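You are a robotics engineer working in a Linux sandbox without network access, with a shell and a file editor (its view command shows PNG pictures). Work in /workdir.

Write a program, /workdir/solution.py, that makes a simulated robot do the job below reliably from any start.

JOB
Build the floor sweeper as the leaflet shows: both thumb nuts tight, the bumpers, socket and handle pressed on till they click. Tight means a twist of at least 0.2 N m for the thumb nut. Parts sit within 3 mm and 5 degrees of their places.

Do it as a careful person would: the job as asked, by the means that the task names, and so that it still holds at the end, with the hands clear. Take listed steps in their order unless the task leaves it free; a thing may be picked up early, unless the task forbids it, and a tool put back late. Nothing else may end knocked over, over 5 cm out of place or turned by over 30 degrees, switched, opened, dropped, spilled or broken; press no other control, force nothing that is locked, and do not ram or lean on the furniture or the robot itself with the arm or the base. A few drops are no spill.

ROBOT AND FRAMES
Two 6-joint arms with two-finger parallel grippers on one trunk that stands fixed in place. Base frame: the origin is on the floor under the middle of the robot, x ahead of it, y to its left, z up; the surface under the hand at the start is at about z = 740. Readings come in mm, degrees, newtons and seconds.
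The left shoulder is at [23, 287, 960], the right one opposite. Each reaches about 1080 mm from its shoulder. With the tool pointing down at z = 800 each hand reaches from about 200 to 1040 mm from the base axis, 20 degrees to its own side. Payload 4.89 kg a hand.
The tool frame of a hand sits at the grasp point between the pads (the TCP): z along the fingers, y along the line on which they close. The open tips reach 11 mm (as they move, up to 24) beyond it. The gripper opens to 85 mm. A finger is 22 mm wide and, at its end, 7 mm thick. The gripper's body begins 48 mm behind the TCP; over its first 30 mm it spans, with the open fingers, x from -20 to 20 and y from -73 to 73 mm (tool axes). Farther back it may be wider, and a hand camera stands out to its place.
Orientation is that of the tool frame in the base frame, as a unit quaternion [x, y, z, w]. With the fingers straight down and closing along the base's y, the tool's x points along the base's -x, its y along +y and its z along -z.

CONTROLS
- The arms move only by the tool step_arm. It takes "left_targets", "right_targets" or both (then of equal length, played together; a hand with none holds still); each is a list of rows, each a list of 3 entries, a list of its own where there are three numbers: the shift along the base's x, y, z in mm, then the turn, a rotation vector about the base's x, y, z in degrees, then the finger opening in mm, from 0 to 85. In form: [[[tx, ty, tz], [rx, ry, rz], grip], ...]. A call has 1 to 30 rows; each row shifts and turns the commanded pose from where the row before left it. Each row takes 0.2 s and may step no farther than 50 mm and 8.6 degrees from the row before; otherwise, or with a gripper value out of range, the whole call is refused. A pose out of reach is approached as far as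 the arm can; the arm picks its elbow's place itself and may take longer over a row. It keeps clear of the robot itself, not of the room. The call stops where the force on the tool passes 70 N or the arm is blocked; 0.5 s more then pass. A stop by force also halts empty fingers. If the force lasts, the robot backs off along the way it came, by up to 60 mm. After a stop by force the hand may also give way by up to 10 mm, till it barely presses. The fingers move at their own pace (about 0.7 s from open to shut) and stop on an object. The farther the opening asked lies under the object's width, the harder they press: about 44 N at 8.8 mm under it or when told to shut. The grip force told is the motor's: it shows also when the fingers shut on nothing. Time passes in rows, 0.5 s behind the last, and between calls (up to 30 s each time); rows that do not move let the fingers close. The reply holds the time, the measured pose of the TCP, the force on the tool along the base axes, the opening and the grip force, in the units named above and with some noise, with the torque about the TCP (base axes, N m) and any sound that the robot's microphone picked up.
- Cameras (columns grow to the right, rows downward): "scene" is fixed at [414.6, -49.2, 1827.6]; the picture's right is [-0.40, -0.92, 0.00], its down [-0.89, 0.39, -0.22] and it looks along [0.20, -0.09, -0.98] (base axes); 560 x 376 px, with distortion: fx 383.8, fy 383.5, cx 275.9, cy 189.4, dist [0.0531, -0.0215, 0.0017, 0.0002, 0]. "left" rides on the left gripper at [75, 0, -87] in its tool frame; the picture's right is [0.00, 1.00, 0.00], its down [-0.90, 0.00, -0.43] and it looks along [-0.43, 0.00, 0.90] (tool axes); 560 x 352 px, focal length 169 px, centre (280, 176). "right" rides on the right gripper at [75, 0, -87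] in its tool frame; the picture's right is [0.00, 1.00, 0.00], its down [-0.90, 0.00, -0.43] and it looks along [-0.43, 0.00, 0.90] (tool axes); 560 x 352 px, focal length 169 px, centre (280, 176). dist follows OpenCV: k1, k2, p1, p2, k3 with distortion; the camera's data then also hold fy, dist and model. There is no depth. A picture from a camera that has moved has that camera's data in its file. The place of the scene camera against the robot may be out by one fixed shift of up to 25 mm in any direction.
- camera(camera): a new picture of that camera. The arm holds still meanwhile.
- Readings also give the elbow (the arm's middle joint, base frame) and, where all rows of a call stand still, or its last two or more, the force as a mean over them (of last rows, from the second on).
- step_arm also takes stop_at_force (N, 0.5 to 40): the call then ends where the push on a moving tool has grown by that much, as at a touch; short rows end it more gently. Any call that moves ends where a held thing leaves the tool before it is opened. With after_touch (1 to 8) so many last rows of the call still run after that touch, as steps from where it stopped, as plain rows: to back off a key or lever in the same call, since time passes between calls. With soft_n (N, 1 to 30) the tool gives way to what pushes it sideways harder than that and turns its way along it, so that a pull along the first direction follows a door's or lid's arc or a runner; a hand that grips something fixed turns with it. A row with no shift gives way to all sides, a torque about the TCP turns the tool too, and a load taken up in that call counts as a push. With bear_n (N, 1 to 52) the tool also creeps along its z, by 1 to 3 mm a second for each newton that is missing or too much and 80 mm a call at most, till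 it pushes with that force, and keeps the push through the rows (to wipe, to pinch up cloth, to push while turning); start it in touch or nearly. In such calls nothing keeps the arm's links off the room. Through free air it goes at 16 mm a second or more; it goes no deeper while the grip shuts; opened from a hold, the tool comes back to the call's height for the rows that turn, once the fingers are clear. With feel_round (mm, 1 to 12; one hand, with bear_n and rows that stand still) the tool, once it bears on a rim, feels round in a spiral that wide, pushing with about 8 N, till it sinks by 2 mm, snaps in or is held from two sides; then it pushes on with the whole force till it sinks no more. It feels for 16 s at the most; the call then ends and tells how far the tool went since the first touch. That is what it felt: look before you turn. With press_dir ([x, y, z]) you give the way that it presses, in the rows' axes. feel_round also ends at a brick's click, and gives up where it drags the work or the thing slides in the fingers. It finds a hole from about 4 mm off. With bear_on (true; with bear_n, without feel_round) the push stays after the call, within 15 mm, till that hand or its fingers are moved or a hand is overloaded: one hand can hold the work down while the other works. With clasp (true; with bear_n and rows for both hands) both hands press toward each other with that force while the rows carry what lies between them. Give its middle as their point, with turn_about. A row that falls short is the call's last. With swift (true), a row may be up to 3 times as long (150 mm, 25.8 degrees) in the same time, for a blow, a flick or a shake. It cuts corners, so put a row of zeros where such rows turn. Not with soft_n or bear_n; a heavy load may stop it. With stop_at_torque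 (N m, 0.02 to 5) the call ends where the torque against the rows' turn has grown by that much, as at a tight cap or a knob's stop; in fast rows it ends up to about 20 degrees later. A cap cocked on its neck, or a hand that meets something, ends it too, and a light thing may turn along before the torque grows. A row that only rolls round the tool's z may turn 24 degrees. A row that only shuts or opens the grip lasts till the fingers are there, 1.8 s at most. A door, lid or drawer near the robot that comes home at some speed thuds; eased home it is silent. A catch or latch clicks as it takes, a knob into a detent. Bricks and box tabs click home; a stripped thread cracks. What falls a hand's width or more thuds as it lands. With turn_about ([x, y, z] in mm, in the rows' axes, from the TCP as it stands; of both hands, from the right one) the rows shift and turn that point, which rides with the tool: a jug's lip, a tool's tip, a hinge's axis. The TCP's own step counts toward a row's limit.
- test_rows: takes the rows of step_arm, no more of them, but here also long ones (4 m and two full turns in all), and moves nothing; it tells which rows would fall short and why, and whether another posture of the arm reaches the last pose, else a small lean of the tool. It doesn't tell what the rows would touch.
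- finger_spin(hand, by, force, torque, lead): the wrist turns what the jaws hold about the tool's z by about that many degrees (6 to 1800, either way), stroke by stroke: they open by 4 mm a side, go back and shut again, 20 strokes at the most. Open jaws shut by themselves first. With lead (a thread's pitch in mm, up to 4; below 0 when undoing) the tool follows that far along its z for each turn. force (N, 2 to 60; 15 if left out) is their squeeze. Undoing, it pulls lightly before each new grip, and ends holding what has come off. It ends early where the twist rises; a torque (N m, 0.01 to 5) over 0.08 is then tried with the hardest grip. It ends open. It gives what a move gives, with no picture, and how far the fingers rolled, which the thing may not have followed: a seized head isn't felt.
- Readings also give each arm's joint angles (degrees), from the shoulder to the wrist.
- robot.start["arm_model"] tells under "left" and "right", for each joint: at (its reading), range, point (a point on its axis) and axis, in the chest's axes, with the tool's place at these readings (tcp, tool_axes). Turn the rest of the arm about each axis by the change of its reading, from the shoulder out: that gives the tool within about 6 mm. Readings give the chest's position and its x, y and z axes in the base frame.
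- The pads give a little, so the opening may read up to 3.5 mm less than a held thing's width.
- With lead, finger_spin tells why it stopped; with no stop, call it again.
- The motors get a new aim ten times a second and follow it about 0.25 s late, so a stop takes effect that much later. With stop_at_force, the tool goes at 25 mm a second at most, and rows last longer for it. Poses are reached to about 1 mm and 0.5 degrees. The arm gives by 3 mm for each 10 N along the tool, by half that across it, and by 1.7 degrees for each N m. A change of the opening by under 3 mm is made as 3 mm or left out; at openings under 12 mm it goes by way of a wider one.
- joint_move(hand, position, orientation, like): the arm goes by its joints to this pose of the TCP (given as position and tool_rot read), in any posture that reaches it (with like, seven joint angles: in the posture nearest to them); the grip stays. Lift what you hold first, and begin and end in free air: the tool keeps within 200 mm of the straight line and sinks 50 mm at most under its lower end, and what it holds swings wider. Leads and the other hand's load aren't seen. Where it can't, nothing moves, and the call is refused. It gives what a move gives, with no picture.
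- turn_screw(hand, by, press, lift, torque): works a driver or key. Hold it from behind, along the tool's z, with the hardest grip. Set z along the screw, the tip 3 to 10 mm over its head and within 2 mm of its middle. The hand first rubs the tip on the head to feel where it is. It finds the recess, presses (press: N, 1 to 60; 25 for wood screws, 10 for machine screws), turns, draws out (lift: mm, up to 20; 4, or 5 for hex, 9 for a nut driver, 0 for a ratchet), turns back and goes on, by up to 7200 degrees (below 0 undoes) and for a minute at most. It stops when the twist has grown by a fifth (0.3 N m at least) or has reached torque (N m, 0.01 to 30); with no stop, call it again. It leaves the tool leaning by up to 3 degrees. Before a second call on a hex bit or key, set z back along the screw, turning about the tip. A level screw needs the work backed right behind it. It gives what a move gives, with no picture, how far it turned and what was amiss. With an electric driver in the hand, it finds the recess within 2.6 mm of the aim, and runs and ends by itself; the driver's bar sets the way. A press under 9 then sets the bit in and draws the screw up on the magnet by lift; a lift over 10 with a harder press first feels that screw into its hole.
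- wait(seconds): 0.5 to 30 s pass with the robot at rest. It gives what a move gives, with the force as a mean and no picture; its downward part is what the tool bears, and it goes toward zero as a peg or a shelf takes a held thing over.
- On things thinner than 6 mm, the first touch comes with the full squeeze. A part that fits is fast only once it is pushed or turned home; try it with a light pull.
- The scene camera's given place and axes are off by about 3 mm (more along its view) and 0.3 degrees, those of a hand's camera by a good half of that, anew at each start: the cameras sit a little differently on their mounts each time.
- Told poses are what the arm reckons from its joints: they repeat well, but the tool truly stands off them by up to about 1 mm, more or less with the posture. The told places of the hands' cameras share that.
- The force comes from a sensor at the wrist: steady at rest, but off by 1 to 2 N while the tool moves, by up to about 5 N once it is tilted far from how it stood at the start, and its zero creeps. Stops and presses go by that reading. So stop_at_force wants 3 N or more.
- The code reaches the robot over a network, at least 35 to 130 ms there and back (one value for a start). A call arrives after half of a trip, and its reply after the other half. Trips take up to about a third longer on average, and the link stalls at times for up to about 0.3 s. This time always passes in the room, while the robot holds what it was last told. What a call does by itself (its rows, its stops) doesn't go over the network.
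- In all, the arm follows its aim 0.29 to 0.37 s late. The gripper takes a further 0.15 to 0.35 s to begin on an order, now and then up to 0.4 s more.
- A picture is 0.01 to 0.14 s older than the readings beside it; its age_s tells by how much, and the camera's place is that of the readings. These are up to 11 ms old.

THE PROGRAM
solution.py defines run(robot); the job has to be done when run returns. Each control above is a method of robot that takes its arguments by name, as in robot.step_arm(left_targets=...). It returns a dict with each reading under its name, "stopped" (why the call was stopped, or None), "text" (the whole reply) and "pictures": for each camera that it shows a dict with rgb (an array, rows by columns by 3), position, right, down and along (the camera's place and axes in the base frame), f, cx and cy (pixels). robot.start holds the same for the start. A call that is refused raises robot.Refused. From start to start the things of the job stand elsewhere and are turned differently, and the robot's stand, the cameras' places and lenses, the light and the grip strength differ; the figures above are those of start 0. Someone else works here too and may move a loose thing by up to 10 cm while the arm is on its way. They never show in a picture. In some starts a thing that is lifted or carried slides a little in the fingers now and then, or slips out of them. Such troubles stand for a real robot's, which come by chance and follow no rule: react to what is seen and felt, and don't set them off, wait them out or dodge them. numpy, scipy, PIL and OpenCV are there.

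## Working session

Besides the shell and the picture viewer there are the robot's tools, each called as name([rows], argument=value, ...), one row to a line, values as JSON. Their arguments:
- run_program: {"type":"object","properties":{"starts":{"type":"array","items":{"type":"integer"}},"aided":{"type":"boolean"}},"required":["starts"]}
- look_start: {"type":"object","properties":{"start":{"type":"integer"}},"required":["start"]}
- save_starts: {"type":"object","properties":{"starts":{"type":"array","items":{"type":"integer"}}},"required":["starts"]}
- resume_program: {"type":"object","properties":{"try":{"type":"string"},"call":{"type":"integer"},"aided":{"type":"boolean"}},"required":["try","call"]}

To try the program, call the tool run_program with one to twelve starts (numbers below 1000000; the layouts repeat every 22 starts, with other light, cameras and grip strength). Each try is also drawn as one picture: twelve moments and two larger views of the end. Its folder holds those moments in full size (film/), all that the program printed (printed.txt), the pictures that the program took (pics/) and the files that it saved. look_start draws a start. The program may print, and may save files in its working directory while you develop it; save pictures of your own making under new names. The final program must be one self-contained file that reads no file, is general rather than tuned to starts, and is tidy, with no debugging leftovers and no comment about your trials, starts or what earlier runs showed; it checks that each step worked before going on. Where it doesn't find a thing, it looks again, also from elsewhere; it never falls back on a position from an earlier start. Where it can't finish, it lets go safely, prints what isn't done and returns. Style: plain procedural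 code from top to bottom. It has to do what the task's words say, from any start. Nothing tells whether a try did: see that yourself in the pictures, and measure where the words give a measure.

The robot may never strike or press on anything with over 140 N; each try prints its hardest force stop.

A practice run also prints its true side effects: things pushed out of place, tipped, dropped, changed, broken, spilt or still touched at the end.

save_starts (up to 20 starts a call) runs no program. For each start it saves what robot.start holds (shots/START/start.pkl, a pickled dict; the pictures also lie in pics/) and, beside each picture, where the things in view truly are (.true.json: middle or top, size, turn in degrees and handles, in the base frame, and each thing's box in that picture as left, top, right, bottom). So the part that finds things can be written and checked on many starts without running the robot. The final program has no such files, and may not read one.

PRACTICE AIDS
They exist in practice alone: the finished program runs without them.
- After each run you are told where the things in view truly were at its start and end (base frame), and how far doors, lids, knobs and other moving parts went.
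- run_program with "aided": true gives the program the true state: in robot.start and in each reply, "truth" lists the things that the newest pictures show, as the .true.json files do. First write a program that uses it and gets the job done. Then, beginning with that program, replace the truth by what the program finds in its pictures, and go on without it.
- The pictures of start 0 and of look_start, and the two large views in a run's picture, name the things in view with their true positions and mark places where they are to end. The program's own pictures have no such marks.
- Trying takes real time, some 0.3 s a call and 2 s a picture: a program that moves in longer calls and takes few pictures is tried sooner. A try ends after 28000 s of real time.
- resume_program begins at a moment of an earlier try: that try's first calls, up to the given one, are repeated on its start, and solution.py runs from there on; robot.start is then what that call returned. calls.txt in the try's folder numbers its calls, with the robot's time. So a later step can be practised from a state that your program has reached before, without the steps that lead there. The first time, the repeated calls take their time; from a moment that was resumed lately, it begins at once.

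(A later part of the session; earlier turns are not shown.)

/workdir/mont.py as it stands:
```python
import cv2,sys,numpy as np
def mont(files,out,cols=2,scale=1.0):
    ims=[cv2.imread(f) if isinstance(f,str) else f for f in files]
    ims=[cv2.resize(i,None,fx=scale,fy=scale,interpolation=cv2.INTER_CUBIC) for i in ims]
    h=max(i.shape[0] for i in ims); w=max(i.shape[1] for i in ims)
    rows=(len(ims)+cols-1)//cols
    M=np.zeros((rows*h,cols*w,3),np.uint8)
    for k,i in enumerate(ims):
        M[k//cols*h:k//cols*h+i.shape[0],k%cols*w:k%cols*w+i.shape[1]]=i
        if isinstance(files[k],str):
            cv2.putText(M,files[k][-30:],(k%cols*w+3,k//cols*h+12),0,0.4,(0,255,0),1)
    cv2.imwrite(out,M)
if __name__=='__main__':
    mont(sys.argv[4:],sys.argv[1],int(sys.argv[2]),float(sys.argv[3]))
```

```bash
cd /workdir && cat src/00_head.py src/30_world.py
```

```text
"""Builds the floor sweeper in the order of its leaflet.

Lengths are in mm and angles in degrees. A pose is a 4 x 4 matrix in the base frame.
Every part has a solid model. The models are fitted to the pictures of the hand cameras,
on the bench and again in the fingers, and the same models keep the hands clear of things.
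"""
import functools
import itertools

import cv2
import numpy as np
from scipy import ndimage
from scipy.spatial import ConvexHull
from scipy.spatial.transform import Rotation

HANDS = ("left", "right")
X, Y, Z = np.eye(3)
RANDOM = np.random.default_rng(1)


# ---------------------------------------------------------------- poses

def unit(v):
    return v / (np.linalg.norm(v, axis=-1, keepdims=True) + 1e-12)


def turn(vector):
    return cv2.Rodrigues(np.radians(np.asarray(vector, float)))[0]


def turn_of(rotation):
    return Rotation.from_matrix(rotation).as_rotvec(degrees=True)


def turn_onto(a, b):
    """The smallest rotation that takes direction a to direction b."""
    axis = np.cross(a, b)
    if np.linalg.norm(axis) < 1e-6:
        axis = np.cross(a, X if abs(a[0]) < 0.9 else Y)
    return turn(unit(axis) * angle(a, b))


def angle(a, b):
    return float(np.degrees(np.arccos(np.clip(unit(a) @ unit(b), -1, 1))))


def pose(place=(0, 0, 0), rotation=None):
    result = np.eye(4)
    result[:3, 3] = place
    if rotation is not None:
        result[:3, :3] = rotation
    return result


def inverse(p):
    return pose(-p[:3, :3].T @ p[:3, 3], p[:3, :3].T)


def apply(p, points):
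    return np.asarray(points, float) @ p[:3, :3].T + p[:3, 3]


def shifted(p, by):
    return pose(p[:3, 3] + by, p[:3, :3])


def apart(a, b):
    """Distance and angle between two poses."""
    cosine = (np.sum(a[:3, :3] * b[:3, :3]) - 1) / 2
    return float(np.linalg.norm(a[:3, 3] - b[:3, 3])), float(np.degrees(np.arccos(np.clip(cosine, -1, 1))))


def heading(v):
    return float(np.degrees(np.arctan2(v[1], v[0])))


def levelled(p, height):
    return pose([*p[:2, 3], height], turn(Z * heading(p[:3, 0])))


# ---------------------------------------------------------------- what lies on the bench

ROOM = {"bench": 740.0, "clutter": None}
THINGS = []
MAP_CORNER, MAP_SIZE, CELL = np.array([200.0, -900.0]), (500, 900), 2.0
VOXEL, TALLEST, NEAREST, STATION = 6.0, 300.0, 280.0, 600.0
FLAT = (6, 6, 0.02, 0.005, 0.005, 4)
RESTING = (6, 6, 0.15, 0.03, 0.03, 4)
FREE = (4, 4, 4, 15, 15, 15)
LONG = (6, 6, 4, 5, 5, 5)
SLIGHT = (1, 1, 1, 1, 1, 1)
FAR_FIT, GOOD_FIT = 0.2, 0.3
UPRIGHT, ON_SIDE = (0, 0), (90, 90)
GROUPS = (["chassis"], ["cover"], ["pan"], ["socket"], ["roller"], ["comb"], ["handle"], ["wheel", "nut", "bumper"])
# What gives a part away: its paints, the size of its blob and, for each height of that, how its axis may lean.
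SIGNS = {"chassis": ((GREY,), 65, {15: [UPRIGHT]}),
         "cover": ((RED,), 50, {16: [UPRIGHT]}),
         "pan": ((BLUE,), 26, {16: [UPRIGHT, ON_SIDE, (140, 170)]}),
         "socket": ((GREEN,), 10, {18: [(70, 110), UPRIGHT, (180, 180)]}),
         "roller": ((BRISTLE,), 26, {22: [(85, 95)]}),
         "comb": ((YELLOW,), 14, {24: [UPRIGHT], 4: [ON_SIDE]}),
         "handle": ((DARK,), 10, {180: [UPRIGHT], 12: [ON_SIDE]}),
         "wheel": ((DARK, WHITE), 11, {20: [(20, 55), (80, 90)]}),
         "nut": ((DARK,), 8, {16: [UPRIGHT, (15, 100), (160, 180)]}),
         "bumper": ((WHITE,), 8, {16: [UPRIGHT, (15, 90)]})}


def things(kind, state=None):
    return [thing for thing in THINGS if thing["kind"] == kind and state in (None, thing["state"])]


def add_thing(kind, place, state="loose"):
    THINGS.append({"kind": kind, "shape": SHAPES[kind], "pose": place, "state": state, "tries": 0, "astray": False})
    return THINGS[-1]


def forget(thing):
    THINGS[:] = [other for other in THINGS if other is not thing]


def middle_of(thing):
    return apply(thing["pose"], thing["shape"]["middle"])


def bodies(*but):
    return [(thing["shape"], thing["pose"]) for thing in THINGS if not any(thing is other for other in but)]


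def leeway_of(kind):
    return FLAT if kind == "chassis" else LONG if SHAPES[kind]["radius"] > 40 else FREE


def map_points(height):
    rows, columns = np.mgrid[:MAP_SIZE[0], :MAP_SIZE[1]]
    return np.dstack([MAP_CORNER[0] + rows * CELL, MAP_CORNER[1] + columns * CELL,
                      np.full(rows.shape, ROOM["bench"] + height)])


def map_cells(points):
    cells = np.round((np.asarray(points)[..., :2] - MAP_CORNER) / CELL)
    return np.clip(cells, 0, np.subtract(MAP_SIZE, 1)).astype(np.int32)


def disc(radius):
    return cv2.getStructuringElement(cv2.MORPH_ELLIPSE, (2 * round(radius / CELL) + 1,) * 2)


def mosaic(views, layers, height):
    """One layer of each view, laid on a level plane; steep and near views count most."""
    points, total, weights = map_points(height), 0.0, 1e-9
    for view, layer in zip(views, layers):
        pixels, sight = project(view, points), eye_of(view)[:3, 3] - points
        far = np.linalg.norm(sight, axis=2)
        weight = sample(open_pixels(view), pixels, cv2.BORDER_CONSTANT) * (300 / far) ** 2
        weight *= np.maximum(sight[..., 2] / far - 0.5, 0) ** 3
        total, weights = total + weight * sample(layer.astype(np.float32), pixels), weights + weight
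    return (total / weights).astype(np.float32)


def footprints(shapes, margin):
    mask = np.zeros(MAP_SIZE, np.uint8)
    for shape, place in shapes:
        cv2.fillConvexPoly(mask, cv2.convexHull(map_cells(apply(place, shape["corners"]))[:, ::-1].copy()), 1)
    return cv2.dilate(mask, disc(margin)) > 0


def best_views(views, point, count):
    """The numbers of the views that show a point best."""
    rated = []
    for number, view in enumerate(views):
        sight = eye_of(view)[:3, 3] - point
        if sample(open_pixels(view), project(view, point)[None, None], cv2.BORDER_CONSTANT)[0, 0] > 0.99:
            rated.append((sight @ sight / max(sight[2], 1), number))
    return [number for _, number in sorted(rated)[:count]]


def resting_guesses(kind, spot, lean):
    """Poses in which a part may lie with its middle near a spot and its axis leaning within a range."""
    shape, count = SHAPES[kind], 3000 if kind == "chassis" else 1200
    turns = np.column_stack([RANDOM.uniform(*lean, count), RANDOM.uniform(0, 360, count)])
    rotations = Rotation.from_euler("xz", turns, degrees=True)
    places = np.tile(np.eye(4), (count, 1, 1))
    places[:, :3, :3] = rotations.as_matrix()
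    marked = shape["skin"][shape["skin_paint"] < STEEL]
    scatter = RANDOM.normal(size=(count, 3)) * (3 + 0.05 * shape["radius"])
    places[:, :3, 3] = spot - rotations.apply((marked.min(axis=0) + marked.max(axis=0)) / 2) + scatter
    raised = 0 if kind == "chassis" else RANDOM.uniform(0, support_height(spot) + 10, count)
    places[:, 2, 3] = ROOM["bench"] - (places[:, 2, :3] @ shape["corners"].T).min(axis=1) + raised
    return places


def search_spot(views, tables, kind, spot, leans, others, tries):
    """The best pose of a part near a spot, and its merit. The first range of leans is the usual one."""
    best = (None, -1.0)
    for lean in leans:
        guesses = resting_guesses(kind, spot, lean)
        place, merit = search_pose(views, tables, SHAPES[kind], guesses, leeway_of(kind), others, tries=tries)
        merit *= stands_out(views, tables, SHAPES[kind], place) * (1 if lean is leans[0] else 0.95)
        if merit > best[1]:
            best = (place, merit)
    return best


def support_height(spot):
    """How high the chassis or the cover stands under a spot."""
    height = 0.0
    for thing in things("chassis") + things("cover"):
        if np.all(np.abs(apply(inverse(thing["pose"]), spot)[:2]) < (105, 80)):
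            top = WALL_TOP if thing["kind"] == "chassis" else COVER_TOP
            height = max(height, thing["pose"][2, 3] + top - ROOM["bench"])
    return height


def likely_spots(views, tables, kind, height, area):
    """Where blobs of about a part's paint and size lie, the clearest first."""
    colours, size, _ = SIGNS[kind]
    plan = area * mosaic(views, [soft(table[..., list(colours)].max(axis=2) - 0.4, 0.2) for table in tables], height)
    blobs = cv2.GaussianBlur(plan, (0, 0), size / CELL) - cv2.GaussianBlur(plan, (0, 0), 2 * size / CELL)
    peaks = np.argwhere((blobs == cv2.dilate(blobs, disc(size))) & (blobs > 0.008) & area)
    return [np.append(MAP_CORNER + cell * CELL, ROOM["bench"] + height)
            for cell in sorted(peaks, key=lambda cell: -blobs[tuple(cell)])]


def clashes(kind, place, *but):
    """Whether a part in this pose would lie within a known thing that isn't made to hold it."""
    shape = SHAPES[kind]
    holders = things("cover", "built") + things("socket", "built") if kind in ("socket", "handle") else []
    return any(np.mean(distance_to(there, apply(inverse(where) @ place, shape["skin"])) < 0) > 0.25
               or np.mean(distance_to(shape, apply(inverse(place) @ where, there["skin"])) < 0) > 0.25
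               for there, where in bodies(*things("rack"), *things("strip"), *holders, *but))


def find_parts(views, kinds, area):
    """Adds missing parts of these kinds that show within an area of the map; tells whether it found any."""
    others = bodies()
    tables = [paint_table(view, others) for view in views]
    found = []
    for kind in kinds:
        missing = COUNTS[kind] - len(things(kind))
        for height, leans in SIGNS[kind][2].items():
            for spot in likely_spots(views, tables, kind, height, area)[:missing + 3 + len(kinds)]:
                chosen = best_views(views, spot, 3)
                if chosen:
                    place, merit = search_spot([views[k] for k in chosen], [tables[k] for k in chosen], kind, spot,
                                               leans, others, 4 // len(leans))
                    found.append((merit * area[tuple(map_cells(place[:3, 3]))], kind, place))
                    log("  cand", kind, spot, place[:3, 3], place[:3, 2], merit, found[-1][0])
    for merit, kind, place in sorted(found, key=lambda entry: -entry[0] * (1.6 if entry[1] == "wheel" else 1)):
        best = max(entry[0] for entry in found if entry[1] == kind)
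        if merit > max(FAR_FIT, best / 2) and len(things(kind)) < COUNTS[kind] and not clashes(kind, place):
            add_thing(kind, place)
            log("found", kind, place[:3, 3], place[:3, 2], merit)
    return len(THINGS) > len(others)


def find_all_parts(views, area, groups=GROUPS):
    for group in groups:
        for _ in range(3):
            missing = [kind for kind in group if len(things(kind)) < COUNTS[kind]]
            if not missing or not find_parts(views, missing, area):
                break


def shows_bench(views, height):
    """The map cells at a height through which the bare bench shows. Far views, which miss thin things, count less."""
    points, clear, seen = map_points(height), 0.0, 0.0
    for view in views:
        if "bench" not in view:
            wood = ((view["paint"][..., BENCH] > 0.8) & (open_pixels(view) > 0)).astype(np.uint8)
            _, labels, stats, _ = cv2.connectedComponentsWithStats(cv2.erode(wood, np.ones((3, 3), np.uint8)))
            view["bench"] = ((stats[labels, cv2.CC_STAT_AREA] > 400) & (labels > 0)).astype(np.float32)
        pixels, weight = project(view, points), 490 ** 2 / np.sum((points - eye_of(view)[:3, 3]) ** 2, axis=2)
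        clear = clear + weight * (sample(view["bench"], pixels, cv2.BORDER_CONSTANT) > 0.9)
        seen = seen + weight * sample(open_pixels(view), pixels, cv2.BORDER_CONSTANT)
    return clear > (np.minimum(1, 0.3 * seen) if height else 0)


def heights_seen(views):
    """How high things may stand on the bench: as high as no view sees the bench through them."""
    standing, height = ndimage.distance_transform_edt(ROOM["top"]) * CELL > 30, np.zeros(MAP_SIZE, np.float32)
    for level in np.arange(12, TALLEST, 12):
        standing &= ndimage.binary_dilation(~shows_bench(views, level), iterations=3)
        height[standing] = level + 12
    return np.maximum(ndimage.minimum_filter(height, 3), height * (height > 80))


def match_plan(layers, pattern, size, yaws, area):
    """The pose on the bench at which a pattern, a function of x and y, matches some maps best."""
    best, cells = (-np.inf, None), round(size / CELL)
    for yaw in yaws:
        local = np.dstack(np.mgrid[-cells:cells + 1, -cells:cells + 1]) * CELL @ turn(Z * yaw)[:2, :2]
        score = area * sum(cv2.filter2D(layer.astype(np.float32), -1, kernel, borderType=cv2.BORDER_CONSTANT)
                           for layer, kernel in zip(layers, pattern(local[..., 0], local[..., 1])))
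        cell = np.unravel_index(np.argmax(score), score.shape)
        if score[cell] > best[0]:
            best = (score[cell], pose([*(MAP_CORNER + np.multiply(cell, CELL)), ROOM["bench"]], turn(Z * yaw)))
    log("pattern", best[0], best[1][:3, 3])
    return best[1]


def board_pattern(kind, x, y):
    """A board is redder than the bench round it, and its pegs and forks are dark."""
    (low_x, low_y, _), (high_x, high_y, _) = SHAPES[kind]["solids"][0][0][[0, -1]]
    beyond = np.max([low_x - x, x - high_x, low_y - y, y - high_y], axis=0)
    inside, around = beyond < 0, (beyond >= 0) & (beyond < 10)
    points = np.column_stack([x.ravel(), y.ravel(), np.full(x.size, 14)])
    pegs = np.zeros(x.shape)
    pegs[inside] = np.abs(distance_to(SHAPES[kind], points[inside.ravel()]) + 2) < 3
    return [inside / inside.sum() - around / around.sum(), 1.5 * pegs / pegs.sum()]


def leaflet_pattern(x, y):
    inside = (x > 0) & (x < 40) & (np.abs(y) < 210)
    around = (x > -20) & (x < 40) & (np.abs(y) < 270) & ~inside
    return [around / around.sum() - inside / inside.sum()]


def add_fixture(kind, views, guess, play, reaches):
    leeway = (play, play, 0.1, 0.02, 0.02, play / 3)
    return add_thing(kind, fit_edges(views, SHAPES[kind], guess, leeway, bodies(), reaches)[0], "fixed")


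def map_bench(views):
    """Finds the wooden top, the leaflet on it and the work place before that leaflet."""
    wood = shows_bench(views, 0).astype(np.uint8)
    _, labels, stats, _ = cv2.connectedComponentsWithStats(cv2.morphologyEx(wood, cv2.MORPH_OPEN, disc(10)))
    cells = np.argwhere(labels == 1 + np.argmax(stats[1:, cv2.CC_STAT_AREA]))
    top = np.zeros(MAP_SIZE, np.uint8)
    cv2.fillConvexPoly(top, cv2.boxPoints(cv2.minAreaRect(cells[:, ::-1].copy())).astype(np.int32), 1)
    ROOM["top"] = top > 0
    x, y, _ = np.moveaxis(map_points(0), 2, 0)
    guess = match_plan([wood], leaflet_pattern, 280, range(-40, 41, 2), ROOM["top"] & (np.abs(y) < STATION / 2))
    leaflet = add_fixture("leaflet", views, guess, 5, (5, 3, 2))
    ROOM["station"] = (np.abs(y - leaflet["pose"][1, 3]) < STATION) & (x > NEAREST) & ~footprints(bodies(), 0)
    ROOM["station"] &= ROOM["top"].any(axis=1, keepdims=True) & (x < x[ROOM["top"]].max() - 15)


def find_boards(views):
    """Adds the two boards, whose forks and pegs the fingers have to miss."""
    images = [cv2.GaussianBlur(view["image"], (0, 0), 0.6) for view in views]
    redness = mosaic(views, [(i[..., 0] + i[..., 2] - 2 * i[..., 1]) / (i.sum(axis=2) + 0.1) for i in images], 8)
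    light = np.log(mosaic(views, [i.sum(axis=2) for i in images], 14) + 0.1)
    wood = (mosaic(views, [view["paint"][..., BENCH] for view in views], 8) > 0.7) & ROOM["station"]
    wood &= ndimage.distance_transform_edt(ROOM["top"]) * CELL > 25
    roomy = ndimage.distance_transform_edt(ROOM["station"]) * CELL
    redness = np.clip((redness - np.median(redness[wood])) / 0.02, -1, 1)
    spots = np.clip((cv2.GaussianBlur(light, (0, 0), 4) - light) / 0.15, -1, 1)
    for kind, size, turns in (("rack", 230, 360), ("strip", 140, 180)):
        bare = wood & ~footprints(bodies(), 4)
        guess = match_plan([redness * bare, spots * bare], functools.partial(board_pattern, kind), size,
                           range(0, turns, 2), roomy > 0.6 * SHAPES[kind]["half"][1])
        add_fixture(kind, [views[k] for k in best_views(views, guess[:3, 3], 4)], guess, 2, (2, 1.5))


def find_racked_parts(views):
    """Adds the combs and the handle if they show in their holders."""
    rack = things("rack")[0]["pose"]
    for kind, at in (("comb", (0, 0, 21)), ("comb", (47, 0, 21)), ("handle", (166, -66, 8))):
        guess = rack @ pose(at, turn(Z * 90))
        tables = [paint_table(view, bodies()) for view in views]
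        place, share = fit_edges(views, SHAPES[kind], guess, (1, 1, 0.3, 0.3, 0.3, 0.5), bodies(), (3, 2))
        shown = paint_score(views, tables, SHAPES[kind], place[None], 400)[1][0]
        if shown > -0.5 and not clashes(kind, place):
            add_thing(kind, place)
            log("found", kind, place[:3, 3], share, shown)


def map_clutter(views):
    """Maps what has no model, on the bench and beyond it, and takes the tall things out of the work place."""
    top, height = ROOM["top"], heights_seen(views)
    height[footprints(bodies(), 25)] = 0
    _, labels, stats, _ = cv2.connectedComponentsWithStats((height > 70).astype(np.uint8))
    foreign = (labels > 0) & (stats[labels, cv2.CC_STAT_WIDTH:cv2.CC_STAT_AREA].max(axis=2) * CELL > 60)
    ROOM["station"] &= cv2.dilate(foreign.astype(np.uint8), disc(10)) == 0
    rows = np.flatnonzero(top.any(axis=1))
    beside = np.clip((ndimage.distance_transform_edt(~top) * CELL - 170) * 2.5, 0, TALLEST)
    beside[:(rows[0] + rows[-1]) // 2] = np.minimum(beside[:(rows[0] + rows[-1]) // 2], 40)
    ROOM["height"] = np.maximum(height, beside)
    ROOM["height"][:round((NEAREST + 60 - MAP_CORNER[0]) / CELL)] = 0
    ROOM["height"][rows[-1] + 1:] = 3 * TALLEST


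def spread_clutter():
    """Turns the heights of all that has no model into a distance field."""
    step = round(VOXEL / CELL)
    parts = [(thing["shape"], thing["pose"]) for thing in THINGS if thing["state"] != "fixed"]
    ROOM["height"][footprints(parts, 18) & ROOM["station"]] = 0
    free = np.arange(0, 2 * TALLEST, VOXEL) >= ndimage.maximum_filter(ROOM["height"], step)[::step, ::step, None]
    ROOM["clutter"] = ndimage.distance_transform_edt(free).astype(np.float32) * VOXEL - VOXEL / 2
```

```bash
cd /workdir && cat src/50_looking.py src/90_job.py
```

```text
# ---------------------------------------------------------------- looking

SURVEY = ((560, 420, 0), (560, 100, 0), (760, 120, 70), (800, 330, 100), (800, 480, 100))
ROUND_PINCH = np.array([0.8, 0.3, 0.8, 1.2, 3, 1.2])
FLAT_PINCH = np.array([0.8, 0.25, 0.8, 0.02, 1.5, 0.1])
LONG_PINCH = np.array([0.5, 0.2, 0.8, 0.05, 0.1, 0.05])


def survey_views(scatter=0):
    """Pictures of the whole bench, from above everything that stands on it."""
    views, height = [], ROOM["bench"] + 360
    for hand, arm in ARMS.items():
        travel(hand, pose([*arm["tool"][:2, 3], height], arm["tool"][:3, :3]))
    for hand, arm in ARMS.items():
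        park(other(hand))
        for x, y, yaw in SURVEY + RANDOM.uniform(-scatter, 0, (len(SURVEY), 3)):
            if travel(hand, pose([x, arm["side"] * y, height], turn(Z * arm["side"] * yaw) @ DOWN), 85):
                views.append(snap(hand))
    return views


def flanking_views():
    """Where the bench goes on beside the work place, pictures from there; they show how high the things between are."""
    views, (x, y) = [], things("leaflet")[0]["pose"][:2, 3]
    for hand, arm in ARMS.items():
        for nearer, aside in ((120, 780), (260, 700)):
            tool = raised(hand, pose([x - nearer, y + arm["side"] * aside, 0], DOWN), TALLEST + 35)
            if ROOM["top"][tuple(map_cells(tool[:3, 3]))] and travel(hand, tool, 85):
                views.append(snap(hand))
    return views


def take_stock():
    """Maps the bench and finds the parts on it; gives the views."""
    THINGS.clear()
    ROOM["clutter"] = None
    views = survey_views()
    map_bench(views)
    find_parts(views, ["chassis"], ROOM["station"])
    for chassis in things("chassis"):
        chassis["pose"] = fit_mounts(views, chassis["shape"], chassis["pose"], FLAT, bodies(chassis), (3, 2, 1.5))
    find_all_parts(views, ROOM["station"], GROUPS[:5])
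    map_clutter(views + flanking_views())
    find_boards(views)
    find_racked_parts(views)
    find_all_parts(views, ROOM["station"])
    spread_clutter()
    return views


def nearest_hand(point):
    return "left" if point[1] > 0 else "right"


def random_tools(count, lean):
    """Tool poses at the origin that point about downward, at any yaw."""
    tools = np.tile(np.eye(4), (count, 1, 1))
    turns = np.column_stack([RANDOM.uniform(0, 360, count), RANDOM.normal(size=(count, 2)) * lean])
    tools[:, :3, :3] = Rotation.from_euler("zxy", turns, degrees=True).as_matrix() @ DOWN
    return tools


def look_at(hand, points, taken=(), but=(), roll=None):
    """A close picture of some points from another side than the views taken, in a list that may be empty."""
    middle, count, now = points.mean(axis=0), 500, ARMS[hand]["tool"]
    tools = random_tools(count, 14)
    sights = np.einsum("nij,nj->ni", tools[:, :3, :3], unit(RANDOM.uniform((-0.5, -0.4, 1), (0, 0.4, 1), (count, 3))))
    far = RANDOM.uniform(135, 260, count) + np.ptp(points[:, 2]) / 3
    tools[:, :3, 3] = middle - far[:, None] * sights - tools[:, :3, :3] @ CAMERA
    x, y, z = np.moveaxis(carried(np.linalg.inv(tools), points) - CAMERA, 2, 0)
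    cost = far / 50 + 3 * np.mean((x > 0.33 * z) | (x < -0.7 * z) | (np.abs(y) > 1.1 * z), axis=1)
    cost += np.linalg.norm(tools[:, :3, 3] - now[:3, 3], axis=1) / 400 + 4 * (1 + tools[:, 2, 2])
    rolls = roll_of(hand, tools)
    cost += np.abs(rolls - roll_of(hand, now[None])) / 150 if roll is None else np.abs(rolls - roll) / 25
    cost += 10 * np.maximum(0, sights[:, 2] + 0.9)
    for view in taken:
        cost += 25 * np.maximum(0, sights @ unit(middle - eye_of(view)[:3, 3]) - 0.82)
    gap = ARMS[hand]["gap"] if ARMS[hand]["held"] else 85
    free = (k for k in np.argsort(cost) if clearance(hand, tools[k:k + 1], gap, laden=True)[0] > 18
            and room_around(middle - np.arange(40, 130, 10)[:, None] * sights[k], but).min() > 5)
    for k in itertools.islice(free, 3):
        if travel(hand, tools[k], None if ARMS[hand]["held"] else 85):
            return [snap(hand)]
    return []


def close_views(hand, thing, count):
    park(other(hand))
    views = []
    for _ in range(count):
        views += look_at(hand, apply(thing["pose"], thing["shape"]["skin"][:60]), views, [thing])
    return views


def resting(kind, place):
    """The nearest pose in which a part stands or lies level on the bench, on a board or on the sweeper."""
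    up = place[:3, 2]
    rotation = turn_onto(up, up * (Z if abs(up[2]) > 0.7 else X + Y)) @ place[:3, :3]
    if kind not in ROUND:
        rotation = turn_onto(rotation[:, 0], rotation[:, 0] * (X + Y)) @ rotation
    place = pose(apply(place, SHAPES[kind]["middle"]) - rotation @ SHAPES[kind]["middle"], rotation)
    under = apply(place, SHAPES[kind]["corners"])[:, 2].min() - ROOM["bench"]
    foot = [[*place[:2, 3], ROOM["bench"] + 4]]
    on_board = any(distance_to(board["shape"], apply(inverse(board["pose"]), foot))[0] < 0
                   for board in things("rack") + things("strip"))
    on_sweeper = 0 if kind in ("chassis", "cover") else support_height(place[:3, 3])
    return shifted(place, Z * (max(BOARD_TOP * on_board, on_sweeper) - under))


def refind(thing, views):
    """Fits a part anew at about its place, favouring poses in which it rests; tells whether it is there."""
    kind, shape, others = thing["kind"], thing["shape"], bodies(thing)
    tables = [paint_table(view, others) for view in views]
    place, merit = search_pose(views, tables, shape, thing["pose"][None], leeway_of(kind), others)
    found = [(place, merit * stands_out(views, tables, shape, place))]
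    marked = apply(thing["pose"], shape["skin"][shape["skin_paint"] < STEEL]).mean(axis=0)
    found += [search_spot(views, tables, kind, marked, [lean], others, 3)
              for leans in SIGNS[kind][2].values() for lean in leans]
    free, most = max(found, key=lambda entry: entry[1])
    guesses = [(free, leeway_of(kind), 1), (thing["pose"], SLIGHT, 1)]
    guesses += [(resting(kind, place), RESTING, 1.2) for place, merit in found if merit >= 0.6 * most]
    if kind in ("nut", "bumper", "socket"):
        guesses += [(resting(kind, pose(free[:3, 3], turn(X * flip))), RESTING, 1.2) for flip in (0, 180)]
    for guess, leeway, favour in guesses:
        for slide in range(-8, 9, 2) if kind in ("roller", "comb") else [0]:
            slid = shifted(guess, slide * guess[:3, np.argmax(shape["half"])])
            place, merit = fit_and_rate(views, tables, shape, slid, leeway, others)
            found.append((place, favour * merit * stands_out(views, tables, shape, place)))
    place, merit = max(found, key=lambda entry: entry[1])
    log("refind", kind, place[:3, 3], place[:3, 2], (most, merit), "moved", apart(place, thing["pose"])[0])
    mark("refind", views, kind, place)
    if merit < GOOD_FIT or clashes(kind, place, thing):
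        return False
    thing["pose"] = place
    return True


def search_bench(kind, thorough):
    """Looks for a missing part all over the bench, from above or from close by."""
    views = survey_views(60)
    if thorough:
        views, spots = [], map_points(80)[50::90, 45::90][ROOM["station"][50::90, 45::90]]
        for spot in sorted(spots, key=lambda spot: spot[1]):
            park(other(nearest_hand(spot)))
            views += look_at(nearest_hand(spot), spot[None])
    group = next(group for group in GROUPS if kind in group)
    for thing in [thing for name in group for thing in things(name, "loose")]:
        forget(thing)
    find_all_parts(views, ROOM["station"])
    spread_clutter()


def place_in_line(thing):
    """A part that went astray or lies on the sweeper comes first, then one not yet tried, then the nearest."""
    spot = middle_of(thing)
    return not (thing["astray"] or support_height(spot)), thing["tries"], spot[0]


def locate(kind):
    """A loose part of a kind, just seen from close by."""
    searches = 0
    for _ in range(8):
        if not things(kind, "loose") or (len(things(kind)) < COUNTS[kind] and not searches):
            require(searches < 2, f"no {kind} was found")
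            search_bench(kind, searches > 0)
            searches += 1
            continue
        thing = min(things(kind, "loose"), key=place_in_line)
        spot = middle_of(thing)
        views = close_views(nearest_hand(spot), thing, 2)
        if views and refind(thing, views):
            if np.linalg.norm(middle_of(thing) - spot) < 25:
                return thing
        else:
            forget(thing)
            near = np.linalg.norm(map_points(0)[..., :2] - spot[:2], axis=2) < 150
            if views:
                find_parts(views, [kind], ROOM["station"] & near)
    raise RuntimeError(f"no {kind} was found")


def calibrate(survey):
    """Measures the chassis from close by, and with it how the hand cameras sit; corrects the map by that."""
    chassis, views = locate("chassis"), []
    for hand in HANDS:
        park(other(hand))
        for roll in (-135, -45, 45, 135):
            views += look_at(hand, apply(chassis["pose"], chassis["shape"]["skin"][:60]), views[-1:], [chassis], roll)
    for view in views:
        place, share = fit_edges([view], chassis["shape"], chassis["pose"], LONG, bodies(chassis), (7, 5, 3, 2))
        require(share > GOOD_FIT and apart(place, chassis["pose"])[0] < 10, "the chassis is not where it was")
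    chassis["pose"] = fit_mounts(views, chassis["shape"], levelled(chassis["pose"], ROOM["bench"]), FLAT, bodies(chassis))
    log("mounts", [offset_of(MOUNT[hand], np.eye(4)) for hand in HANDS], chassis["pose"][:3, 3])
    mark("calibrate", views, "chassis", chassis["pose"])
    for thing in THINGS:
        if thing is not chassis:
            seen = [survey[k] for k in best_views(survey, middle_of(thing), 4)]
            leeway = (1, 1, 0.02, 0.005, 0.005, 0.3) if thing["state"] == "fixed" else SLIGHT
            thing["pose"] = fit_edges(seen, thing["shape"], thing["pose"], leeway, bodies(thing), (2, 1.5))[0]
    chassis["state"] = "built"


def sweeper():
    """The part by which the sweeper is best seen."""
    return (things("cover", "built") or things("chassis"))[0]


def move_sweeper(place):
    move = levelled(place, sweeper()["pose"][2, 3]) @ inverse(sweeper()["pose"])
    for thing in THINGS:
        if thing["state"] == "built":
            thing["pose"] = move @ thing["pose"]


def follow_sweeper(views):
    """Corrects the place of the sweeper, which stands loose; tells whether it showed about where it was."""
    lead, chassis = sweeper(), things("chassis")[0]
    place, share = fit_edges(views, lead["shape"], lead["pose"], (4, 4, 0.3, 0.005, 0.005, 2), bodies(lead),
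                             (4, 2.5, 1.5, 1.5))
    log("follow", lead["kind"], offset_of(place, lead["pose"]), share)
    mark("follow", views, lead["kind"], place)
    if share < 0.45:
        return False
    move_sweeper(place)
    if lead is not chassis:
        place, share = fit_edges(views, chassis["shape"], chassis["pose"], (0.5, 0.5, 0.2, 0.005, 0.005, 0.3),
                                 bodies(chassis), (2.5, 1.5))
        log("  under", offset_of(place, chassis["pose"]), share)
        mark("under", views, "chassis", place)
        if share > 0.45:
            chassis["pose"] = levelled(place, ROOM["bench"])
    return True


def refind_sweeper(hand):
    """Looks for the sweeper round the place where it stood."""
    lead, views = sweeper(), []
    for _ in range(3):
        views += look_at(hand, apply(lead["pose"], lead["shape"]["skin"][:60] * [1.6, 2, 0] + Z * 60), views)
    others = bodies(*(thing for thing in THINGS if thing["state"] == "built"))
    tables = [paint_table(view, others) for view in views]
    guesses = jostled(np.tile(lead["pose"], (20000, 1, 1)), lead["pose"], (50, 50, 0, 0, 0, 20))
    guesses[0] = lead["pose"]
    place, merit = search_pose(views, tables, lead["shape"], guesses, FLAT, others, tries=8)
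    log("refind sweeper", offset_of(place, lead["pose"]), merit)
    require(merit > FAR_FIT, "the sweeper was not found")
    move_sweeper(place)
    require(follow_sweeper(views), "the sweeper was not found")


def check_hold(hand, view, thorough=True):
    """Measures how a part sits in the fingers; keeps the old measure unless this one is clearer or it has slid."""
    arm = ARMS[hand]
    thing, pads = arm["held"], backed(arm["tool"], 6 - tip_of(arm["gap"]))
    shape, was, others, tables = thing["shape"], thing["pose"], bodies(thing), [paint_table(view, [])]
    leeway = LONG_PINCH if thing["kind"] == "handle" else FLAT_PINCH if arm["width"] < 15 else ROUND_PINCH
    unmoved = fit_and_rate([view], tables, shape, was, leeway / 10, others, (1.5,), pads)[1]
    found = [fit_and_rate([view], tables, shape, was, leeway, others, pivot=pads)]
    doubt = np.clip(4 * found[0][1], 0.4, 1)
    for sag in (2, 3.5, 5, 6.5):
        place, merit = fit_and_rate([view], tables, shape, shifted(was, -Z * sag), leeway / 5, others, (1.5,), pads)
        found.append((place, merit + (0.05 if merit > unmoved + 0.2 else -0.1)))
    if max(entry[1] for entry in found) < 0.65 * max(arm["merit"], 0.7):
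        for sag in (3, 5, 7, 9):
            place, merit = fit_and_rate([view], tables, shape, shifted(was, -Z * sag), leeway, others, pivot=pads)
            found.append((place, merit - 0.2))
        for spread in (3, 7, 12, 2, 2) if thorough else ():
            centre = was if spread > 2 else max(found, key=lambda entry: entry[1])[0]
            guesses = jostled(np.tile(centre, (800, 1, 1)), pads, spread * leeway)
            place, merit = search_pose([view], tables, shape, guesses, 2 * leeway, others, pads, 3)
            merit *= 1 if thing["kind"] == "wheel" else stands_out([view], tables, shape, place)
            found.append((place, merit - 0.3 * doubt))
    rated = []
    for place, merit in found:
        if thing["kind"] in ROUND:
            place = pose(place[:3, 3], turn_onto(was[:3, 2], place[:3, 2]) @ was[:3, :3])
        slip = offset_of(place @ inverse(was) @ pads, pads) / [10, 10, 25, 40, 40, 40]
        rated.append((place, merit / (1 + doubt * slip @ slip)))
    place, merit = max(rated, key=lambda entry: entry[1])
    needed = max(GOOD_FIT, (0.5 if thorough else 0.72) * arm["merit"], min(arm["merit"], unmoved + 0.15))
    log("hold", thing["kind"], offset_of(inverse(arm["tool"]) @ place, arm["hold"]), unmoved, merit, int(np.argmax([e[1] for e in rated])), merit > needed)
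    mark("hold", [view], thing["kind"], place)
    if merit > needed:
        arm["hold"], arm["merit"], thing["pose"] = inverse(arm["tool"]) @ place, merit, place


# ---------------------------------------------------------------- the job

def add_part(kind):
    """Builds in one part, or goes on with one that is in the fingers or already in its seat."""
    hand = next((hand for hand in HANDS if ARMS[hand]["held"]), None)
    thing = ARMS[hand]["held"] if hand else locate(kind)
    seat = free_seat(thing)
    if hand or not lies_in(thing, seat):
        hand, seat, lowest = fetch(hand, thing, seat)
        bring_over(hand, seat)
        lower_in(hand, seat, lowest)
    else:
        hand = nearest_hand(middle_of(thing))
        thing["tries"] += 1
    thing.update(pose=base_of(kind) @ seat, state="built")
    try:
        (tighten if kind == "nut" else press_home if kind in FASTENED else check_seated)(hand, thing)
    except SETBACKS:
        thing.update(state="loose", astray=True)
        raise


def withdraw():
    """Takes both hands out of whatever they were at, and out of postures that no way leads from."""
    for hand in HANDS * 2:
        arm = ARMS[hand]
        if not arm["held"] and arm["gap"] > arm["grip"] + 2:
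            set_fingers(hand, arm["gap"] + 8)
        if clearance(hand, arm["tool"][None], arm["gap"], laden=True)[0] < 12:
            goal = shifted(arm["aim"], Z * 30) if arm["held"] else backed(arm["aim"], 40)
            goals = jostled(np.tile(goal, (300, 1, 1)), goal, np.linspace(0, 25, 300)[:, None])
            feel(hand, goals[np.argmax(posture(hand, goals)[0] > 3)], 15)


def clear_hands():
    """Lays down what is still held and takes the hands away."""
    withdraw()
    for hand in sorted(HANDS, key=lambda hand: bool(ARMS[hand]["held"])):
        if ARMS[hand]["held"]:
            put_down(hand)
        park(hand)


def persevere(name, action, tries):
    """Does something, and tries again after a setback; tells whether it worked."""
    for attempt in range(tries):
        try:
            if attempt:
                withdraw()
            action()
            return True
        except SETBACKS as trouble:
            print(f"{name}: {trouble}")
            log("TROUBLE", name, trouble if type(trouble) is RuntimeError else _tb.format_exc())
    return False


def run(robot):
    connect(robot)
    left = [kind for kind, seats in SEATS.items() for _ in seats]
    if persevere("looking round", lambda: calibrate(take_stock()), 3):
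        _state("stock")
        while left and persevere(left[0], functools.partial(add_part, left[0]), 10):
            _state(left[0])
            ROBOT["clicked"] = False
            del left[0]
    persevere("clearing the hands", clear_hands, 3)
    print(f"Not built in: {', '.join(left)}." if left else "The sweeper is built.")
```

```bash
cd /workdir && cat dev.py; ls runs/020_start56; W=170 ./lg 020_start56 240 370 all | grep -v '  \. ' | head -60; awk '{n=substr($1,2)+0; if (n>=240 && n<=367) print}' runs/020_start56/log.txt | grep cand | sort -k1,1 | tr -s ' ' | awk '$NF>0.05' | head -20
```

```text
import os
os.environ["OPENBLAS_NUM_THREADS"]="1"
import glob,pickle,cv2,numpy as np,sys,time,json
from mont import mont
np.set_printoptions(precision=2,suppress=True,linewidth=200)
for f in sorted(glob.glob('/workdir/src/*.py')): exec(compile(open(f).read(),f,'exec'))
for h in HANDS: MOUNT[h]=np.eye(4)
def L(f): return pickle.load(open(f,'rb'))
def V0(f,hand):
    d=L(f); v=make_view(d,hand,pose(*d['tool']),d['gap']); v['rgb']=d['rgb']; return v
PAL=np.array([[60,110,160],[0,0,0],[255,255,255],[0,0,0],[0,255,255],[255,0,0],[0,0,255],[0,200,0],[0,0,0]],'f')
def classimg(v): return np.clip(v['paint']@PAL,0,255).astype('u1')
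def bgrof(v): return np.ascontiguousarray(np.clip(v['image'][:,:,::-1]*125,0,255).astype('u1'))
def overlay(v,shape,place,others=(),size=460,margin=12,reach=2,wide=1):
    px=project(v,apply(place,shape['corners']))
    lo=np.clip(px.min(0)-margin,0,[540,330]);hi=np.clip(px.max(0)+margin,lo+10,[560,352]); lo=lo.astype(int);hi=hi.astype(int)
    s=min(size*wide/(hi-lo)[0],size/(hi-lo)[1])
    im=cv2.resize(bgrof(v)[lo[1]:hi[1],lo[0]:hi[0]],None,fx=s,fy=s,interpolation=cv2.INTER_CUBIC)
    pts,n,found,w=find_edges(v,shape,place,others,reach)
    p=project(v,apply(place,pts))
    for a,b,t in zip(p,found,w):
        ok=t>.25 and np.linalg.norm(a-b)<.8
        cv2.circle(im,tuple((((a-lo+.5)*s-.5)*8).astype(int)),8,(0,255,0) if ok else (0,0,255),-1,cv2.LINE_AA,3)
    return im
def log(*a): print(*a)
def planimg(views,h=10):
    im=np.dstack([mosaic(views,[v['image'][...,k] for v in views],h) for k in(2,1,0)]); im=np.clip(im*125,0,255).astype('u1')
    if 'height' in ROOM:
        H=ROOM['height']
        im[...,2]=np.where(H>0,np.clip(110+H/2.3,0,255),im[...,2]); im[...,1]=np.where(H>0,im[...,1]//2,im[...,1])
    if 'station' in ROOM: im[...,0]=np.where(~ROOM['station'],220,im[...,0])
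    S=1.3; im=cv2.resize(im,None,fx=S,fy=S)
    for t in THINGS:
        for c,_ in t['shape']['solids']:
            p=((apply(t['pose'],c)[:,:2]-MAP_CORNER)/CELL+.5)*S-.5
            cv2.polylines(im,[cv2.convexHull((p[:,::-1]*8).astype(np.int32))],True,{'nut':(255,0,255),'bumper':(255,255,0)}.get(t['kind'],(0,255,0)),1,cv2.LINE_8,3)
    return np.ascontiguousarray(im[::-1,::-1][20:-50,130:-100])
def mark(*a): pass
def _state(*a): pass
import build
def trace(d):
    es=build.trace(d); vs=[e for e in es if e['what']=='view']
    fs=sorted([f for f in glob.glob(d+'/pics/*.png') if 'scene' not in f and not os.path.basename(f).startswith('000')],key=lambda f:int(os.path.basename(f).split('_')[0]))
    for e,f in zip(vs,fs[-len(vs):]): e['file']=f
    return es
def rundir(r): return glob.glob('/workdir/runs/'+r+'*')[0] if not os.path.isdir('/workdir/runs/'+r) else '/workdir/runs/'+r
def load_view(d,e):
    f=e["file"]
    p=dict(e['picture'],rgb=np.ascontiguousarray(cv2.imread(f)[:,:,::-1])); CAST.update(e['cast'])
    v=make_view(p,e['hand'],e['tool'],e['gap']); v['rgb']=p['rgb']; v['n']=e['n']; return v
def set_world(e):
    THINGS[:]=[dict(t,shape=SHAPES[t['kind']]) for t in e['things']]; MOUNT.update(e['mount'])
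NAMES={'sweeper chassis':'chassis','brush roller':'roller','drive wheel':'wheel','brush comb':'comb','dust pan':'pan','sweeper cover':'cover','thumb nut':'nut','corner bumper':'bumper','handle socket':'socket','telescopic handle':'handle'}
def truth_of(es):
    out=[]
    for e in es:
        for t in e.get('truth') or []:
            if not any(t['name']==u['name'] and np.linalg.norm(np.subtract(t['centre'],u['centre']))<8 for u in out): out.append(t)
    return out
def restore(r,n=None):
    st=[e for e in build.trace(rundir(r)) if e['what']=='state' and n in (None,e['n'])][-1]
    THINGS[:]=[dict(t,shape=SHAPES[t['kind']]) for t in st['things']]; MOUNT.update(st['mount']); CAST.update(st['cast'])
    for k,v in st['room'].items(): ROOM[k]=np.unpackbits(v[0])[:v[1][0]*v[1][1]].reshape(v[1])>0 if isinstance(v,tuple) else v
    spread_clutter()
    for h in HANDS: ARMS[h].update(st['arms'][h])
calls.txt
film
film.png
log.txt
pics
printed.txt
solution.py
trace.pkl
[240 634s] . step right 6 0.00 p (678.10 104.90 877.40) F (0.60 -1.40 -2.70) T (0.41 0.10 0.18) gap 25.90 0.10 heard: thud | stopped in row 6 (right hand): the held thing
[240 634s] TROUBLE wheel a move was stopped: stopped in row 6 (right hand): the held thing left the tool; the commanded pose is now the measured one
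[241 639s] . step right 16 0.00 p (665.00 114.60 803.60) F (-0.60 -0.70 -1.20) T (0.15 -0.03 0.01) gap 0.00 30.20 
[241 639s] TROUBLE wheel the wheel is no longer in the fingers
[242 642s] . step right 9 0.00 {'stop_at_force': 15} p (676.50 98.80 838.00) F (-0.70 -0.30 -1.90) T (0.16 0.02 0.02) gap 0.00 29.90 
[243 648s] . step right 30 0.00 p (421.10 -510.60 1071.90) F (-0.10 -0.50 -0.20) T (0.10 0.01 0.03) gap 0.00 29.60 
[244 651s] . step right 8 0.00 p (401.00 -559.90 1090.30) F (-0.80 -0.50 0.20) T (0.07 -0.11 0.06) gap 0.00 29.60 
[245 657s] . step left 28 85.00 p (605.30 81.90 795.90) F (0.40 -0.10 0.10) T (0.04 0.05 0.00) gap 84.80 0.10 
[246 657s] . view left
[247 660s] . step left 8 85.00 p (647.80 69.00 815.50) F (-0.10 -0.30 -0.90) T (0.08 -0.01 -0.03) gap 84.80 0.00 
[248 660s] . view left
[248 660s] refind wheel [648.22 124.39 768.34] [-0.35 -0.93 0.09] (0.00 0.00) moved 20.68
[249 666s] . step left 14 85.00 p (647.70 69.50 1099.80) F (0.00 -0.20 -0.60) T (0.06 -0.01 -0.03) gap 84.80 0.10 
[250 668s] . step right 4 0.00 p (401.40 -559.40 1100.40) F (-0.50 -0.30 -0.20) T (0.05 -0.07 0.03) gap 0.00 30.50 
[251 674s] . step left 28 85.00 p (538.50 410.60 1099.90) F (0.30 -0.80 -0.80) T (0.14 -0.01 0.01) gap 84.80 0.00 
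[252 674s] . view left
[253 678s] . step left 15 85.00 p (521.30 75.40 1099.80) F (0.00 -0.20 -0.30) T (0.03 -0.01 0.02) gap 84.80 0.00 
[254 678s] . view left
[255 681s] . step left 11 85.00 p (706.50 107.10 1100.10) F (-0.10 -0.20 -0.30) T (0.05 -0.05 0.01) gap 84.80 0.10 
[256 681s] . view left
[257 684s] . step left 13 85.00 p (795.40 291.70 1100.00) F (0.20 -0.40 -0.10) T (0.07 0.01 0.00) gap 84.80 0.00 
[258 684s] . view left
[259 687s] . step left 9 85.00 p (759.60 450.50 1099.90) F (0.20 -0.70 -0.30) T (0.10 -0.02 -0.02) gap 84.80 0.00 
[260 687s] . view left
[261 693s] . step left 24 85.00 p (400.30 559.80 1089.70) F (0.40 -0.30 -0.70) T (0.07 0.07 -0.01) gap 84.80 0.10 
[262 696s] . step right 11 85.00 p (526.40 -381.40 1100.60) F (-1.00 -0.30 0.70) T (0.03 -0.14 0.02) gap 85.30 0.00 
[263 696s] . view right
[264 699s] . step right 13 85.00 p (553.20 -90.80 1100.40) F (-0.40 -0.10 0.20) T (0.01 -0.06 0.01) gap 85.30 0.10 
[265 700s] . step right 2 85.00 p (551.70 -91.60 1100.40) F (-0.50 -0.40 0.10) T (0.05 -0.09 0.03) gap 85.30 0.10 
[266 700s] . view right
[267 704s] . step right 15 85.00 p (715.70 -71.70 1100.20) F (-1.10 -0.10 0.30) T (0.01 -0.16 0.05) gap 85.30 0.10 
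[268 704s] . view right
[269 708s] . step right 11 85.00 p (782.40 -286.10 1100.40) F (-0.80 0.00 -0.20) T (-0.02 -0.10 0.04) gap 85.30 0.00 
[270 708s] . view right
[271 711s] . step right 11 85.00 p (792.40 -453.30 1099.90) F (-0.70 0.40 -0.20) T (-0.06 -0.10 0.03) gap 85.30 0.20 
[272 711s] . view right
[272 711s] found bumper [ 713.66 -178.65 753.84] [0.62 0.4 0.67] 0.79
[272 711s] found bumper [779.3 -8.06 756.65] [ 0.6 -0.06 0.8 ] 0.75
[272 711s] found nut [724.86 30.79 748.5 ] [-0.48 0.23 -0.85] 0.66
[272 711s] found nut [ 621.12 -185.47 751.89] [-0.27 0.47 -0.84] 0.58
[273 726s] . step left 4 85.00 p (400.50 559.90 1099.40) F (0.20 -0.10 -1.00) T (0.03 0.01 0.01) gap 84.80 0.10 
[274 727s] . step right 2 85.00 p (792.40 -453.30 1100.00) F (-0.80 0.10 0.00) T (-0.03 -0.11 0.03) gap 85.30 0.00 
[275 733s] . step right 24 85.00 p (399.50 -559.90 1089.80) F (-1.00 0.10 0.30) T (0.00 -0.15 0.03) gap 85.30 0.00 
[276 736s] . step left 12 85.00 p (531.50 399.60 1100.10) F (0.00 0.00 -0.50) T (0.02 -0.01 0.02) gap 84.80 0.00 
[277 736s] . view left
[278 740s] . step left 14 85.00 p (547.10 88.20 1099.70) F (0.00 -0.20 -0.20) T (0.05 -0.02 -0.01) gap 84.80 0.10 
[279 740s] . view left
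[280 744s] . step left 18 85.00 p (736.10 90.20 1099.50) F (0.10 -0.50 -0.90) T (0.09 -0.01 -0.03) gap 84.80 0.10 
[281 744s] . view left
[282 747s] . step left 11 85.00 p (792.20 299.30 1099.60) F (0.00 -0.70 -0.20) T (0.11 -0.03 0.02) gap 84.80 0.10 
[283 747s] . view left
[284 750s] . step left 9 85.00 p (794.60 468.60 1100.00) F (0.10 -0.80 -0.60) T (0.15 0.02 0.02) gap 84.80 0.10 
[285 750s] . view left
[286 756s] . step left 25 85.00 p (400.00 561.20 1090.10) F (0.00 -0.30 -0.40) T (0.08 -0.04 0.01) gap 84.80 0.10 
[287 759s] . step right 11 85.00 p (533.30 -397.40 1099.80) F (-1.30 -0.80 0.30) T (0.13 -0.20 0.02) gap 85.30 0.00 
[288 759s] . view right
[289 762s] . step right 14 85.00 p (508.80 -85.50 1100.40) F (-0.70 0.00 1.10) T (0.02 -0.08 0.00) gap 85.30 0.10 
[290 762s] . view right
[291 768s] . step right 22 85.00 p (735.10 -117.30 1099.70) F (-1.30 0.10 0.40) T (-0.02 -0.16 0.01) gap 85.30 0.10 
[292 768s] . view right
[248 660s] cand wheel [716. 26. 760.] [727.54 30.94 752.67] [ 0.29 0.81 -0.51] 0.09 0.09
[272 711s] cand bumper [ 714. -178. 756.] [ 713.66 -178.65 753.84] [0.62 0.4 0.67] 0.79 0.79
[272 711s] cand bumper [512. 138. 756.] [505.64 137.03 747.92] [0.01 0.99 0.11] 0.32 0.32
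[272 711s] cand bumper [780. -8. 756.] [779.3 -8.06 756.65] [ 0.6 -0.06 0.8 ] 0.75 0.75
[272 711s] cand nut [ 620. -184. 756.] [ 621.12 -185.47 751.89] [-0.27 0.47 -0.84] 0.58 0.58
[272 711s] cand nut [1056. 478. 756.] [1059.97 478.51 757.32] [-0.82 0.01 -0.58] 0.23 0.23
[272 711s] cand nut [1056. 522. 756.] [1058.68 514.55 756.82] [0.7 0.06 0.71] 0.23 0.23
[272 711s] cand nut [554. 318. 756.] [558.44 318.8 753.22] [0.46 0.85 0.26] 0.16 0.16
[272 711s] cand nut [722. 32. 756.] [724.86 30.79 748.5 ] [-0.48 0.23 -0.85] 0.66 0.66
[272 711s] cand nut [832. 210. 756.] [829.74 214.98 748.57] [-0.96 -0.17 -0.23] 0.08 0.08
[272 711s] cand nut [886. 264. 756.] [877.99 261. 761.17] [-0.67 0.73 -0.14] 0.06 0.06
[272 711s] cand wheel [ 620. -184. 760.] [ 625.01 -187.74 751.12] [-0.65 -0.69 0.33] 0.20 0.20
[272 711s] cand wheel [ 712. -178. 760.] [ 713.55 -178.32 748.82] [ 0.03 -0.08 1. ] 0.15 0.15
[272 711s] cand wheel [720. 32. 760.] [727.02 35.96 748.38] [ 0.66 -0.68 0.33] 0.24 0.24
[272 711s] cand wheel [778. -8. 760.] [778.95 -8.4 756.04] [-0.13 -0.02 0.99] 0.21 0.21
[367 936s] cand bumper [ 714. -180. 756.] [ 713.28 -178.25 747.12] [ 0.02 -0.01 1. ] 0.81 0.81
[367 936s] cand bumper [478. 230. 756.] [486.13 230.1 747.84] [ 0.05 -0.98 0.19] 0.18 0.18
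[367 936s] cand bumper [514. 136. 756.] [518.17 134.92 751.78] [ 0.12 -0.79 0.6 ] 0.17 0.17
[367 936s] cand bumper [778. -8. 756.] [777.72 -7.52 754.87] [0.01 0.02 1. ] 0.84 0.84
[367 936s] cand nut [ 620. -184. 756.] [ 620.56 -184.12 751.15] [0.3 0.54 0.79] 0.40 0.40
```

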